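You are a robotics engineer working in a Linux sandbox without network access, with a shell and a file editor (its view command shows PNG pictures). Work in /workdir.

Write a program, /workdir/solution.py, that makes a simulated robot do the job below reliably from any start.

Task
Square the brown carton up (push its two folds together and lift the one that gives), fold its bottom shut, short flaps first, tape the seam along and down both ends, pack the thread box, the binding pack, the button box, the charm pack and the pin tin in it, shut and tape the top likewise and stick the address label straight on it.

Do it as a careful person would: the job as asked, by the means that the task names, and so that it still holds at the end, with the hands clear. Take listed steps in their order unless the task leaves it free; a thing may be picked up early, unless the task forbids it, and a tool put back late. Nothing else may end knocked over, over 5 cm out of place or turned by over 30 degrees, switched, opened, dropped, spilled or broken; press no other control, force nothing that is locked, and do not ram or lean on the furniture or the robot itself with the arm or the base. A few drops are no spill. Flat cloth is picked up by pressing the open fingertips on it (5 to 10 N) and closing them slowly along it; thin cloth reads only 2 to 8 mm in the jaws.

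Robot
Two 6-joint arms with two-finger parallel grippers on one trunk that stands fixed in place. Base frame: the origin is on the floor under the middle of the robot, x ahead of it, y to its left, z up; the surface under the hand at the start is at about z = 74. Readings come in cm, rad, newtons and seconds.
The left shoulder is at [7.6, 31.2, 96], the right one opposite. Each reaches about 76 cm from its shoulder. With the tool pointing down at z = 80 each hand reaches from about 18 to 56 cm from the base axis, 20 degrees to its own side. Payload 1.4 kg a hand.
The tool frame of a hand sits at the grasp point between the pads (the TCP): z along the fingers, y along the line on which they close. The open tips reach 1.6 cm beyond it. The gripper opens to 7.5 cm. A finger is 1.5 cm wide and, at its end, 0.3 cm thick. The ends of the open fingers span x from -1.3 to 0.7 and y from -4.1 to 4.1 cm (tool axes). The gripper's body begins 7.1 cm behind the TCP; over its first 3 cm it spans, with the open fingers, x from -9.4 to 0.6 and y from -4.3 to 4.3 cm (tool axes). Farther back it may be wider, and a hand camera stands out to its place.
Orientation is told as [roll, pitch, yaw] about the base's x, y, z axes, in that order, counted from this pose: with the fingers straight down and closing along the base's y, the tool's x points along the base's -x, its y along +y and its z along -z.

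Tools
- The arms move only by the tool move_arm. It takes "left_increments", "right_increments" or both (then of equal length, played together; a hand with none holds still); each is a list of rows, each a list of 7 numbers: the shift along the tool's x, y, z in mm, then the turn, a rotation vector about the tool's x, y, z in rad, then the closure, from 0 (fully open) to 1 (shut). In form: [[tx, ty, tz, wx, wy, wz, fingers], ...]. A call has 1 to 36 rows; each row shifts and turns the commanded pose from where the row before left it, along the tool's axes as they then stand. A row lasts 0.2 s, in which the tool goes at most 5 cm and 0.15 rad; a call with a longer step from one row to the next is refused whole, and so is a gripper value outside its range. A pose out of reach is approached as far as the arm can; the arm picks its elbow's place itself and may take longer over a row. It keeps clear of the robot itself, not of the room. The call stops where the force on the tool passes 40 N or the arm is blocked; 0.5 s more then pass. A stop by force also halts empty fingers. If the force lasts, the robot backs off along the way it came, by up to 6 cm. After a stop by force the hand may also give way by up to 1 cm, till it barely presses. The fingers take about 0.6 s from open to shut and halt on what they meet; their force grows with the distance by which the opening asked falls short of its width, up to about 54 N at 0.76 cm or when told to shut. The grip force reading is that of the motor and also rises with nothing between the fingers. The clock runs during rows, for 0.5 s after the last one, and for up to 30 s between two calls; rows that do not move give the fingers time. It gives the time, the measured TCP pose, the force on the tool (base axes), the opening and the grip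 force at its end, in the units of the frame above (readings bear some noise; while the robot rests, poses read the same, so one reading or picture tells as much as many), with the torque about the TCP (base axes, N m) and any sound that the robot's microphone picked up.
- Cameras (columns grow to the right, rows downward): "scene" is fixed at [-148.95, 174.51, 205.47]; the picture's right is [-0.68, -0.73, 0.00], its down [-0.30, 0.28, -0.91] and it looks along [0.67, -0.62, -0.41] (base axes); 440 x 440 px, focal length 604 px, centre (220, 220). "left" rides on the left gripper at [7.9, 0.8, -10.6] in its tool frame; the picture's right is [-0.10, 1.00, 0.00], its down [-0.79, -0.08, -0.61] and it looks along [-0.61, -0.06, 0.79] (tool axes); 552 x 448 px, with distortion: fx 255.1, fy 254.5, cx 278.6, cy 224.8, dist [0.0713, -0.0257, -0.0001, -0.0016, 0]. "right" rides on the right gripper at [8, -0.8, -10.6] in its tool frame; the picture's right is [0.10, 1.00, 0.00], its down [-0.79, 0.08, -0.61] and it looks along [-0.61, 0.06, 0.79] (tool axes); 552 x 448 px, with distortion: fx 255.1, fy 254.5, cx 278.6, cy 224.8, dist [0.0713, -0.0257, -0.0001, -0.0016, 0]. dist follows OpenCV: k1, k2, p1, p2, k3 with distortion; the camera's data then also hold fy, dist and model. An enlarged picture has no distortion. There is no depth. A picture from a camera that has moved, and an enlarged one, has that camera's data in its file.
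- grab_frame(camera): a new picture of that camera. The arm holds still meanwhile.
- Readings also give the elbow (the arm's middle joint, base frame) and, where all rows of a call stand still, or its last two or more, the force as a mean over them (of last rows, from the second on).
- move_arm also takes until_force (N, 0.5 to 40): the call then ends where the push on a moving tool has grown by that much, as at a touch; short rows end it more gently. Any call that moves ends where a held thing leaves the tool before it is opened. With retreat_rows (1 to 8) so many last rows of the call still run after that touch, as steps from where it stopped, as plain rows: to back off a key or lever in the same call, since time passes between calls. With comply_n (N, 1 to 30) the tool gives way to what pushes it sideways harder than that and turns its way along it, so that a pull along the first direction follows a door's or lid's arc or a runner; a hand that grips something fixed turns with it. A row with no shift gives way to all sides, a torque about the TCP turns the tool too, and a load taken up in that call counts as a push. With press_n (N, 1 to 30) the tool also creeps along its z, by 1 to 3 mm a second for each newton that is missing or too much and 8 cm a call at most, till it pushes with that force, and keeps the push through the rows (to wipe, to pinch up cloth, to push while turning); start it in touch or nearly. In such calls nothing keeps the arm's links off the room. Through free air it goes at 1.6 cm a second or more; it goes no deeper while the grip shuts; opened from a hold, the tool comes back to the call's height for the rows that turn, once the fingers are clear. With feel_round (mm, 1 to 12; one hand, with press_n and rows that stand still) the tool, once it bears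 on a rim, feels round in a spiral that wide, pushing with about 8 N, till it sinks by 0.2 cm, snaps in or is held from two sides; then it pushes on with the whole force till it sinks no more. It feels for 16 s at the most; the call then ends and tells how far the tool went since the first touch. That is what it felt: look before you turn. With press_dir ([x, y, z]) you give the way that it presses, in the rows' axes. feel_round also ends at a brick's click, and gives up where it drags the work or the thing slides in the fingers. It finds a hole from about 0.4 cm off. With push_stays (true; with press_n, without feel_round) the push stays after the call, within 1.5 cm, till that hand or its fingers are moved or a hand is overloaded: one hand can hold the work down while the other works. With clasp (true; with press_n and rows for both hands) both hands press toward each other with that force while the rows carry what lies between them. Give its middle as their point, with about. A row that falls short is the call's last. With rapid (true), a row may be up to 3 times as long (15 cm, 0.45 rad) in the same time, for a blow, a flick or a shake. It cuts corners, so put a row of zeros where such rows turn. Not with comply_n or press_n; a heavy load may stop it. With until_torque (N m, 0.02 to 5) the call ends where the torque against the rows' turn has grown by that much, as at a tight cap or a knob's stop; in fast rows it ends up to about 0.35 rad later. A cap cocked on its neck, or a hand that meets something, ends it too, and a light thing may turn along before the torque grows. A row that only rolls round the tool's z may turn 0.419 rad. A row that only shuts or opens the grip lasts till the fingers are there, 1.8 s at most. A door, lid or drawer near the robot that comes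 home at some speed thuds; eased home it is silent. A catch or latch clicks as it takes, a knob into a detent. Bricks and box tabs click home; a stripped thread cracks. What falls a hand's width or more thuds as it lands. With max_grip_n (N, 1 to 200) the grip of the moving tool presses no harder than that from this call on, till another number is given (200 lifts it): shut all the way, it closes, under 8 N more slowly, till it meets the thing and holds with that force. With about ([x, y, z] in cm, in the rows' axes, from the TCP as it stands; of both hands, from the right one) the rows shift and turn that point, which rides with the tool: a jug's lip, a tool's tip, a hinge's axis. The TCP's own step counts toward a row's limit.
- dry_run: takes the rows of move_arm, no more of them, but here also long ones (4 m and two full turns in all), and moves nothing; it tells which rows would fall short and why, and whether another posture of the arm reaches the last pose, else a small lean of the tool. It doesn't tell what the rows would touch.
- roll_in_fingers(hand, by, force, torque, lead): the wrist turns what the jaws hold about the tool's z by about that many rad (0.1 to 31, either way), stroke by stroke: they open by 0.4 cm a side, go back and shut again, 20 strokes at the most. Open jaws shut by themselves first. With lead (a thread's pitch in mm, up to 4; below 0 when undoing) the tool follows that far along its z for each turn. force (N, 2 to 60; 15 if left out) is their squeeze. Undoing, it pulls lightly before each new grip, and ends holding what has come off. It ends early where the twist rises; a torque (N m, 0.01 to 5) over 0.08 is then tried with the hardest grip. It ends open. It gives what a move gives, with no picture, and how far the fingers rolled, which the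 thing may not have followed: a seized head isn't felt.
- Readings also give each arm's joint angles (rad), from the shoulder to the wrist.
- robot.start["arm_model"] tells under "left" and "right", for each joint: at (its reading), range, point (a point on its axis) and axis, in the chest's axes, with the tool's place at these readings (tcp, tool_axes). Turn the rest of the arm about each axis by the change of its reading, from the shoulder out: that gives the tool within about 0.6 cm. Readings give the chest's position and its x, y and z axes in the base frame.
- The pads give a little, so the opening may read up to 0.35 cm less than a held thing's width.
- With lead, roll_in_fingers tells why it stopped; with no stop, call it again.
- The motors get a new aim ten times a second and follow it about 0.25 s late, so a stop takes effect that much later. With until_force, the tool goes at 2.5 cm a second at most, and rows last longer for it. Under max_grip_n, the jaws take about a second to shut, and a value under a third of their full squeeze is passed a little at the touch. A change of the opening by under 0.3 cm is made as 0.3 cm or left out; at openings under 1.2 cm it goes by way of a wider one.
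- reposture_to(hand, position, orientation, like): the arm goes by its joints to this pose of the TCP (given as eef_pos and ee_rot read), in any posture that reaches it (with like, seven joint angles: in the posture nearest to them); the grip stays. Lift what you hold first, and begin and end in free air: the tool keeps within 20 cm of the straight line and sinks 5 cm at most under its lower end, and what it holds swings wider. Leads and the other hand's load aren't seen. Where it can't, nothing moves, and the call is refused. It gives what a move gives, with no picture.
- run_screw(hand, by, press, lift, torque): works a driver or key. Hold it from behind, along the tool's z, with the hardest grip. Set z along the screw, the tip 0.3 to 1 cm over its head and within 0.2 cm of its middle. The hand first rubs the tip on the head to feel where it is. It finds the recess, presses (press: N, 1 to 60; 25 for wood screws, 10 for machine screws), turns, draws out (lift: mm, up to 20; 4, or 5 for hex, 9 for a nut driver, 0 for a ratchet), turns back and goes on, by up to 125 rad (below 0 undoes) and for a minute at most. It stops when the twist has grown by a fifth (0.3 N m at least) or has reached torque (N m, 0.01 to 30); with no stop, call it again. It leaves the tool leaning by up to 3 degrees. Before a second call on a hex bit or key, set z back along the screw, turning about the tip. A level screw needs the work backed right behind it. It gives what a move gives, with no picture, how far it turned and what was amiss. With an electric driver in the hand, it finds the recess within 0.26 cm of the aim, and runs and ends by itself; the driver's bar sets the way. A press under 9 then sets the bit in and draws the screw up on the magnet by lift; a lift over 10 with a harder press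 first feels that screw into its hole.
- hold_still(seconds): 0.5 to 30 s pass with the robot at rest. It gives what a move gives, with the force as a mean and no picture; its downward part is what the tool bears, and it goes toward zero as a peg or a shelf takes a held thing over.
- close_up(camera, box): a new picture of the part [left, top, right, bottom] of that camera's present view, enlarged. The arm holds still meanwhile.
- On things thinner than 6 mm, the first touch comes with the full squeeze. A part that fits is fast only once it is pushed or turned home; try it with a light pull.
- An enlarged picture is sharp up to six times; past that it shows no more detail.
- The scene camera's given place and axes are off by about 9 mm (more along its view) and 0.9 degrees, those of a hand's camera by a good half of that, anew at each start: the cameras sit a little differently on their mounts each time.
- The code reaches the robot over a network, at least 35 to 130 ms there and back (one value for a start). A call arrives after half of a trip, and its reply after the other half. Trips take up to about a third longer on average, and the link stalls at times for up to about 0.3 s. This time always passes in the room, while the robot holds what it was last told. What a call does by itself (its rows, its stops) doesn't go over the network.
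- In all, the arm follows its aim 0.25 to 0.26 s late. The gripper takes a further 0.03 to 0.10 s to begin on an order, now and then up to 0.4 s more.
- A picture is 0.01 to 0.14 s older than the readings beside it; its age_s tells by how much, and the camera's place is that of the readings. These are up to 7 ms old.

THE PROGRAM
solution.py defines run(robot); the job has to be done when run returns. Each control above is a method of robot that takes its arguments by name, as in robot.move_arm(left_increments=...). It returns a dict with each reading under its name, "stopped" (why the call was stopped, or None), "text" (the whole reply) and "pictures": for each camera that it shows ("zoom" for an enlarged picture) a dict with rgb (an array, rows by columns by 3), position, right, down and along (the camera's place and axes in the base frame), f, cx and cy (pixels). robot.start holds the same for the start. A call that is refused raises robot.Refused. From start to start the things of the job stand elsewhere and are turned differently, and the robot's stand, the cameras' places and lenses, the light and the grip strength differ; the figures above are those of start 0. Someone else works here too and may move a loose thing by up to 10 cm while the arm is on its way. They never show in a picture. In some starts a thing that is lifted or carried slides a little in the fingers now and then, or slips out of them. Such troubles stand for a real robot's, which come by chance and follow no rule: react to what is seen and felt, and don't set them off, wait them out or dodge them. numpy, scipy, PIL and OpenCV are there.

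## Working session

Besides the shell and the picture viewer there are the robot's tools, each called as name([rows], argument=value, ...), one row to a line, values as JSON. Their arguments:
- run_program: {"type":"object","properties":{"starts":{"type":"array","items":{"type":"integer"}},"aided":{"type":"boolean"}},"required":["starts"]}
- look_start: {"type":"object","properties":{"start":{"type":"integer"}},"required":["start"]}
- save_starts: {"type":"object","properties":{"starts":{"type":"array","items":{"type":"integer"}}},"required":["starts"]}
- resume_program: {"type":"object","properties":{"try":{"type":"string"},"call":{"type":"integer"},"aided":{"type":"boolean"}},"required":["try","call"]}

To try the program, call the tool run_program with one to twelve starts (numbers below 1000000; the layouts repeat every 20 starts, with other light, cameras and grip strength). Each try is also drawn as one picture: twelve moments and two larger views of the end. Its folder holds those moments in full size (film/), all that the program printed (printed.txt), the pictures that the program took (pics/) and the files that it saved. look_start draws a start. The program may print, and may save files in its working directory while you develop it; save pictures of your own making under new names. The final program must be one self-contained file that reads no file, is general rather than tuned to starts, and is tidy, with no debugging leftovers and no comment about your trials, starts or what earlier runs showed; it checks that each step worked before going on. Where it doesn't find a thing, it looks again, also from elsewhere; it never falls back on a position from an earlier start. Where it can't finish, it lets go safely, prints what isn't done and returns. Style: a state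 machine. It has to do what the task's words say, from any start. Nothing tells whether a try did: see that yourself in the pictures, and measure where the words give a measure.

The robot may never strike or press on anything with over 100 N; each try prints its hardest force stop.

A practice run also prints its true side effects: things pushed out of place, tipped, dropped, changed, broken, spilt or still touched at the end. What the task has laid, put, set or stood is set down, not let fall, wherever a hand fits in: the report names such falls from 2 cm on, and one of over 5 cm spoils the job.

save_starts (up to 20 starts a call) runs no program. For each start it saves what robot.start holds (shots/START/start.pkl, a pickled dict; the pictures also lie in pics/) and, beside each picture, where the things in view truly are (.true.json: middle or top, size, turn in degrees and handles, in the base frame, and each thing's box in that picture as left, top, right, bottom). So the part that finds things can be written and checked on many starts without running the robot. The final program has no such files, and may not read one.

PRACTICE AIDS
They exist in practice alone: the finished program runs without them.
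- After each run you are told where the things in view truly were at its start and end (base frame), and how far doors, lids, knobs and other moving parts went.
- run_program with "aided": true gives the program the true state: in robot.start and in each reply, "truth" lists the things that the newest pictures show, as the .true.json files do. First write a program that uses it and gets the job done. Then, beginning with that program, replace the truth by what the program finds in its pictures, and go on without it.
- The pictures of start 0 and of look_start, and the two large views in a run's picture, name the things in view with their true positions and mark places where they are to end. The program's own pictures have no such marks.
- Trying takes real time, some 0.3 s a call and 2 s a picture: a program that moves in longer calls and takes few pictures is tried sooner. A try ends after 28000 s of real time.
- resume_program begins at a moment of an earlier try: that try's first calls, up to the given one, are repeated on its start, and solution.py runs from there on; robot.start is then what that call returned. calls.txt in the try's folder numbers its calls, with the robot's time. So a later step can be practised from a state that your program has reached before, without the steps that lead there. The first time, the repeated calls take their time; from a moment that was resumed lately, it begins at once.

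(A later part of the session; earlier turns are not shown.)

```bash
cd /workdir && wc -l src/*.py && cat src/10_base.py src/20_arm.py src/25_space.py
```

```text
  113 src/10_base.py
  161 src/20_arm.py
   68 src/25_space.py
  287 src/30_view.py
  222 src/40_rig.py
   55 src/50_carton.py
  237 src/55_sight.py
  278 src/60_fold.py
  150 src/62_gun.py
  100 src/64_pack.py
   70 src/66_label.py
  255 src/90_job.py
 1996 total
"""Squares up a flat carton, tapes its bottom, packs it, tapes its top and labels it.

Lengths are in cm, forces in N, angles in degrees where a name says so and else in rad.
Poses are 4 x 4 matrices in the base frame.
"""
import re
from collections import Counter, namedtuple
from dataclasses import dataclass
from functools import cached_property, lru_cache
from itertools import product

import cv2
import numpy as np
from scipy import ndimage
from scipy.optimize import least_squares
from scipy.spatial.distance import cdist
from scipy.spatial.transform import Rotation

TABLE = 74.0                       # height of the mat
SQUARE = 2.54                      # side of a square of the mat's grid
X, Y, Z = np.eye(3)
DOWN = np.diag([-1.0, 1.0, -1.0])  # tool axes with the fingers straight down
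JAW = 7.5                          # widest opening
TIP = 1.6                          # how far the fingertips reach beyond the TCP
FINGERTIP = np.array([-0.3, 0.0, TIP])


class Trouble(Exception):
    """A step did not come out as it should."""


# ---------------------------------------------------------------- geometry

def unit(v):
    v = np.asarray(v, float)
    return v / np.linalg.norm(v, axis=-1, keepdims=True)


def turn(vector):
    """Rotation matrix of a rotation vector."""
    return cv2.Rodrigues(np.asarray(vector, float))[0]


def turn_vector(matrix):
    return Rotation.from_matrix(matrix).as_rotvec()


def about(axis, degrees):
    return turn(np.asarray(axis, float) * np.radians(degrees))


def pose(position=(0, 0, 0), axes=np.eye(3)):
    matrix = np.eye(4)
    matrix[:3, :3] = axes
    matrix[:3, 3] = position
    return matrix


def inverse(matrix):
    return pose(-matrix[:3, :3].T @ matrix[:3, 3], matrix[:3, :3].T)


def apply(matrix, points):
    return np.asarray(points, float) @ matrix[:3, :3].T + matrix[:3, 3]


def shifted(matrix, offset):
    return pose(matrix[:3, 3] + offset, matrix[:3, :3])


def mix(a, b, share):
    return np.asarray(a, float) * (1 - share) + np.asarray(b, float) * share


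def between(a, b, share, point=(0, 0, 0)):
    """The pose that lies a share of the way from a to b, if one of its points goes straight."""
    rotation = a[:3, :3] @ turn(share * turn_vector(a[:3, :3].T @ b[:3, :3]))
    return tool_at(mix(apply(a, point), apply(b, point), share), rotation, point)


def gap(a, b):
    """Distance and angle between two poses."""
    return (np.linalg.norm(a[:3, 3] - b[:3, 3]),
            np.linalg.norm(turn_vector(a[:3, :3].T @ b[:3, :3])))


def flat_pose(x, y, z, yaw):
    return pose((x, y, z), about(Z, yaw))


def heading(matrix):
    """Direction of a pose's x axis in degrees."""
    return np.degrees(np.arctan2(matrix[1, 0], matrix[0, 0]))


def wrap(value, period=360.0):
    return (value + period / 2) % period - period / 2


def hand_axes(yaw=0.0, pitch=0.0, roll=0.0):
    """Fingers down, leant to the left by roll and forward by pitch, then turned by yaw."""
    return about(Z, yaw) @ about(Y, -pitch) @ about(X, roll) @ DOWN


def tool_at(point, axes, tool_point=(0, 0, 0)):
    """The tool pose that brings a point of the tool to a point of the room."""
    return pose(np.asarray(point, float) - axes @ np.asarray(tool_point, float), axes)


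def nearest_rotation(matrix):
    u, _, vt = np.linalg.svd(matrix)
    return u @ vt


# ---------------------------------------------------------------- one arm

JOINTS = [0, 1, 3, 4, 5, 6]                                 # the readings that are real joints
STIFFNESS = np.array([80.0, 80.0, 80.0, 10.0, 10.0, 10.0])  # of the motors, N m / rad
FLEX = np.radians([0.0, 0.05, 0.1, 0.35, 0.5, 0.0])         # bending that no reading shows, per N m
GRIP_FLEX = np.radians([0.0, 0.0, 0.0, 0.0, 0.0, 1.5])      # and that of the fingers under a load
LINK_MASS = np.array([0.3, 1.3, 0.9, 0.4, 0.4, 0.65])
UPPER_ARM, FOREARM, FOREARM_KINK, WRIST = 26.4, 25.22, 0.2402, 7.39
LEAST_BEND = 0.25                                           # keeps the elbow short of straight
WRIST_TO_TCP = np.array([4.4, 0.0, 16.66])
SEAT_LEAN = np.radians([0.0, -1.0, 0.0])                    # of an arm's seat on the stand


class Arm:
    """Kinematics of one arm, with the errors of its joint readings, its camera's mount and its seat.

    read and command are in the robot's own coordinates; all other poses are true ones.
    """

    def __init__(self, name, start):
        model = start["arm_model"][name]
        chest = np.array(start["chest position"], float)
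        self.name = name
        self.side = 1 if name == "left" else -1
        self.home_angles = np.array(model["at"])[JOINTS]
        self.limits = np.array(model["range"])[JOINTS]
        self.limits[2, 0] = FOREARM_KINK + LEAST_BEND
        self.points = np.array(model["point"])[JOINTS] + chest
        self.axes = unit(np.array(model["axis"])[JOINTS])
        self.home = pose(np.array(model["tcp"]) + chest, nearest_rotation(np.array(model["tool_axes"]).T))
        self.base = np.array([*self.points[0, :2], self.points[1, 2]])
        self.adjust(np.zeros(18))
        self.mat_colour = None
        self.hold(None)
        self.push, self.point = np.zeros(3), FINGERTIP
        self.take(start)
        self.command, self.sure = self.read, True
        self.goal = self.now()
        self.closure = float(np.clip(1 - self.opening / JAW, 0, 1))

    def adjust(self, errors):
        self.errors, self.offsets, self.mount = errors, errors[:6], errors[6:12]
        self.seat = tool_at(self.base + errors[15:], turn(SEAT_LEAN + errors[12:15]), self.base)

    def hold(self, name, cargo=np.zeros((0, 4)), load=None):
        """Notes what the hand carries: spheres that cover it, and its weight and centre, in the tool's frame."""
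        self.holding, self.cargo, self.load = name, cargo, load
        self.flex = FLEX + (GRIP_FLEX if load else 0)

    def take(self, reply):
        name = self.name
        self.angles = np.array(reply[name + "_joint angles"])[JOINTS]
        axes = Rotation.from_euler("xyz", reply[name + "_ee_rot"]).as_matrix() @ DOWN
        self.read = pose(reply[name + "_eef_pos"], axes)
        self.opening = reply[name + "_opening"]
        self.force = np.array(reply.get(name + "_mean force", reply[name + "_wrist_force"]))

    def chain(self, angles):
        """Tool pose, and a point and the direction of each joint's axis."""
        moved = self.seat
        points, axes = [], []
        for point, axis, change in zip(self.points, self.axes, angles - self.home_angles):
            points.append(apply(moved, point))
            axes.append(moved[:3, :3] @ axis)
            rotation = turn(axis * change)
            moved = moved @ pose(point - rotation @ point, rotation)
        return moved @ self.home, np.array(points), np.array(axes)

    def solve(self, tool):
        """Joint angles for a tool pose, and their least distance from a limit (below 0: out of reach)."""
        tool = inverse(self.seat) @ tool
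        wrist = apply(tool, -WRIST_TO_TCP) - self.base
        azimuth = np.arctan2(wrist[1], wrist[0])
        axes = turn(-azimuth * Z) @ tool[:3, :3]
        lean = np.arcsin(np.clip(axes[1, 2], -1, 1))
        dip = wrap(np.arctan2(axes[0, 2], axes[2, 2]) - 2.4, 2 * np.pi) + 2.4
        out = np.hypot(wrist[0], wrist[1]) - 2.0 - WRIST * np.sin(dip)
        up = wrist[2] - WRIST * np.cos(dip)
        cosine = (out ** 2 + up ** 2 - UPPER_ARM ** 2 - FOREARM ** 2) / (2 * UPPER_ARM * FOREARM)
        bend = np.arccos(np.clip(cosine, -1, np.cos(LEAST_BEND)))
        shoulder = np.arctan2(out, up) - np.arctan2(FOREARM * np.sin(bend), UPPER_ARM + FOREARM * np.cos(bend))
        elbow = bend + FOREARM_KINK
        rest = (turn((dip - np.pi) * Y) @ turn(lean * X) @ DOWN).T @ axes
        angles = np.array([-self.side * azimuth, shoulder, elbow, dip - shoulder - elbow,
                           np.pi / 2 + self.side * lean, -self.side * np.arctan2(rest[1, 0], rest[0, 0])])
        angles[2] -= max(cosine - np.cos(LEAST_BEND), 0) / np.sin(LEAST_BEND)
        read = angles - self.offsets
        return angles, min(np.min(read - self.limits[:, 0]), np.min(self.limits[:, 1] - read))

    def within(self, angles, margin):
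        """The nearest true joint angles whose readings keep a margin from their limits."""
        return np.clip(angles - self.offsets, *(self.limits + (margin, -margin)).T) + self.offsets

    @staticmethod
    def torques(points, axes, at, force):
        return np.einsum("ij,ij->i", axes, np.cross(at - points, force)) / 100

    def load_torques(self, tool, points, axes):
        if self.load is None:
            return np.zeros(6)
        weight, centre = self.load
        return self.torques(points, axes, apply(tool, centre), -weight * Z)

    def sag(self, tool, points, axes):
        """How far each joint bends under the arm's own weight and its load."""
        centres = [points[0], points[1:3].mean(0), points[2:4].mean(0), points[4], points[5],
                   apply(tool, (-4, 0, -8))]
        total = self.load_torques(tool, points, axes)
        for link, (mass, centre) in enumerate(zip(LINK_MASS, centres)):
            total[:link + 1] += self.torques(points, axes, centre, -9.81 * mass * Z)[:link + 1]
        return self.flex * total

    def changed(self, tool, angles, change):
        """The tool pose after a small change of the joint angles."""
        return self.chain(angles + change)[0] @ inverse(self.chain(angles)[0]) @ tool

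    def now(self):
        """Where the tool truly is."""
        tool, points, axes = self.chain(self.angles)
        pushing = self.torques(points, axes, apply(tool, self.point), self.push)
        bent = self.sag(tool, points, axes) - self.flex * pushing / 2
        return self.changed(self.seat @ self.read, self.angles, self.offsets + bent)

    def effort(self, shift):
        """The further push that would shift the working point so."""
        tool, points, axes = self.chain(self.angles)
        levers = np.cross(axes, apply(tool, self.point) - points)
        give = levers.T @ (levers * (1 / STIFFNESS + self.flex)[:, None]) / 100
        return np.linalg.solve(give, shift)

    def miss(self):
        return apply(self.goal, self.point) - apply(self.now(), self.point)

    def eased(self, tool, point, margin=0.06):
        """A pose turned about one of its points as little as keeps the joints a margin from their limits."""
        at = apply(tool, point)
        for _ in range(8):
            angles = self.solve(tool)[0]
            excess = self.within(angles, margin) - angles
            bound = np.abs(excess) > 2e-3
            if not bound.any():
                break
            tried = [self.solve(tool_at(at, turn(0.005 * axis) @ tool[:3, :3], point))[0] for axis in (X, Y, Z)]
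            step = np.linalg.lstsq((tried - angles).T[bound] / 0.005, excess[bound], rcond=0.02)[0]
            tool = tool_at(at, turn(step / max(1, np.linalg.norm(step) / 0.1)) @ tool[:3, :3], point)
        return tool

    def aim(self, tool, force, point):
        """The command under which the tool rests at a pose while one of its points pushes with a force."""
        tool = self.eased(tool, point)
        angles, room = self.solve(tool)
        if room < 0:
            raise Trouble("the %s hand cannot reach %s" % (self.name, tool[:3, 3].round(1)))
        reached, points, axes = self.chain(angles)
        pushing = self.torques(points, axes, apply(reached, point), force)
        change = (pushing - self.load_torques(reached, points, axes)) / STIFFNESS
        change += self.flex * pushing - self.sag(reached, points, axes)
        change = self.within(angles + change, 0.015) - self.offsets - angles
        return inverse(self.seat) @ self.changed(tool, angles, change)



# ---------------------------------------------------------------- room to move

def beads(start, end, radius, count):
    """A row of spheres (x, y, z, radius)."""
    return np.c_[np.linspace(start, end, count), np.full(count, radius)]


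def carried(matrix, spheres):
    return np.c_[apply(matrix, spheres[:, :3]), spheres[:, 3]]


Block = namedtuple("Block", "frame half sides")


def block(frame, size, centre=(0, 0, 0), sides=4):
    """A box or, with many sides, a drum."""
    return Block(frame @ pose(centre), np.asarray(size, float) / 2, sides)


@lru_cache(maxsize=None)
def hand_spheres(side, opening):
    rows = [beads((-4.4, 0, -12), (-4.4, 0, -17), 3.1, 3), beads((-1, 0, -13), (6, 0.6 * side, -11), 0.6, 3),
            [(8.9, 0.8 * side, -11.6, 2.1)]]
    rows += [beads((-7.8, y, -8.0), (-1.0, y, -8.0), 1.6, 3) for y in (-2.7, 0, 2.7)]
    rows += [beads((x, y, -6.8), (x, y, -8.6), 0.4, 2) for x in (-9, 0.2) for y in (-3.9, 3.9)]
    for up, front, thickness in ((0.3, -1.2, 0.3), (1.6, -2, 0.55), (3.4, -3.5, 1), (5.2, -5.4, 1.6), (7, -9.4, 2.5)):
        for sign in (-1, 1):
            y = sign * (opening / 2 + thickness - 0.3)
            rows.append(beads((0.3, y, TIP - up), (front + 0.3, y, TIP - up), 0.3, 2 + int(-front / 2.5)))
    return np.vstack(rows)


def body(arm, tool, opening):
    """Spheres that cover an arm and what it carries, or None where it cannot take the pose."""
    angles, room = arm.solve(tool)
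    if room < 0.02:
        return None
    outward, across, up = (arm.seat[:3, :3] @ turn(-arm.side * angles[0] * Z)).T
    upper, fore, ahead = (outward * np.sin(dip) + up * np.cos(dip) for dip in np.cumsum(angles[1:4]))
    back = np.cross(ahead, across)
    base = apply(arm.seat, arm.base)
    elbow = base + 2 * outward + UPPER_ARM * upper
    knuckle = apply(tool, -WRIST_TO_TCP)
    wrist = knuckle - WRIST * ahead
    hand = np.vstack([hand_spheres(arm.side, round(opening, 1)), arm.cargo])
    return np.vstack([carried(tool, hand), beads(knuckle + 4 * back, knuckle + 6.5 * back, 3.2, 2),
                      beads(wrist, wrist + 4 * back + 3 * ahead, 3.4, 2), beads(wrist - 23 * fore, wrist, 3.8, 7),
                      beads(elbow - 1.5 * across, elbow + 1.5 * across, 4.4, 2),
                      beads(elbow, (elbow + base) / 2, 4.0, 4)])


def distance_to_blocks(spheres, blocks):
    frames, halves = np.array([b.frame for b in blocks]), np.array([b.half for b in blocks])
    beyond = np.abs((spheres[None, :, :3] - frames[:, None, :3, 3]) @ frames[:, :3, :3]) - halves[:, None]
    outside = np.linalg.norm(np.maximum(beyond, 0), axis=2) + np.minimum(beyond.max(2), 0)
    return (outside - spheres[:, 3]).min()


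def distance_between(a, b):
    return (cdist(a[:, :3], b[:, :3]) - a[:, 3:] - b[:, 3]).min()


FURNITURE = [block(np.eye(4), (80, 200, 20), (63, 0, TABLE - 10)),              # table
             block(np.eye(4), (34, 80, 20), (0, 0, 76)),                        # stand that bears the arms
             block(np.eye(4), (10, 10, 80), (0, 0, 130)),                       # mast
             block(pose((66, 0, TABLE), about(Y, 20)), (20, 44, 34), (10, 0, 17))]  # instruction board
```

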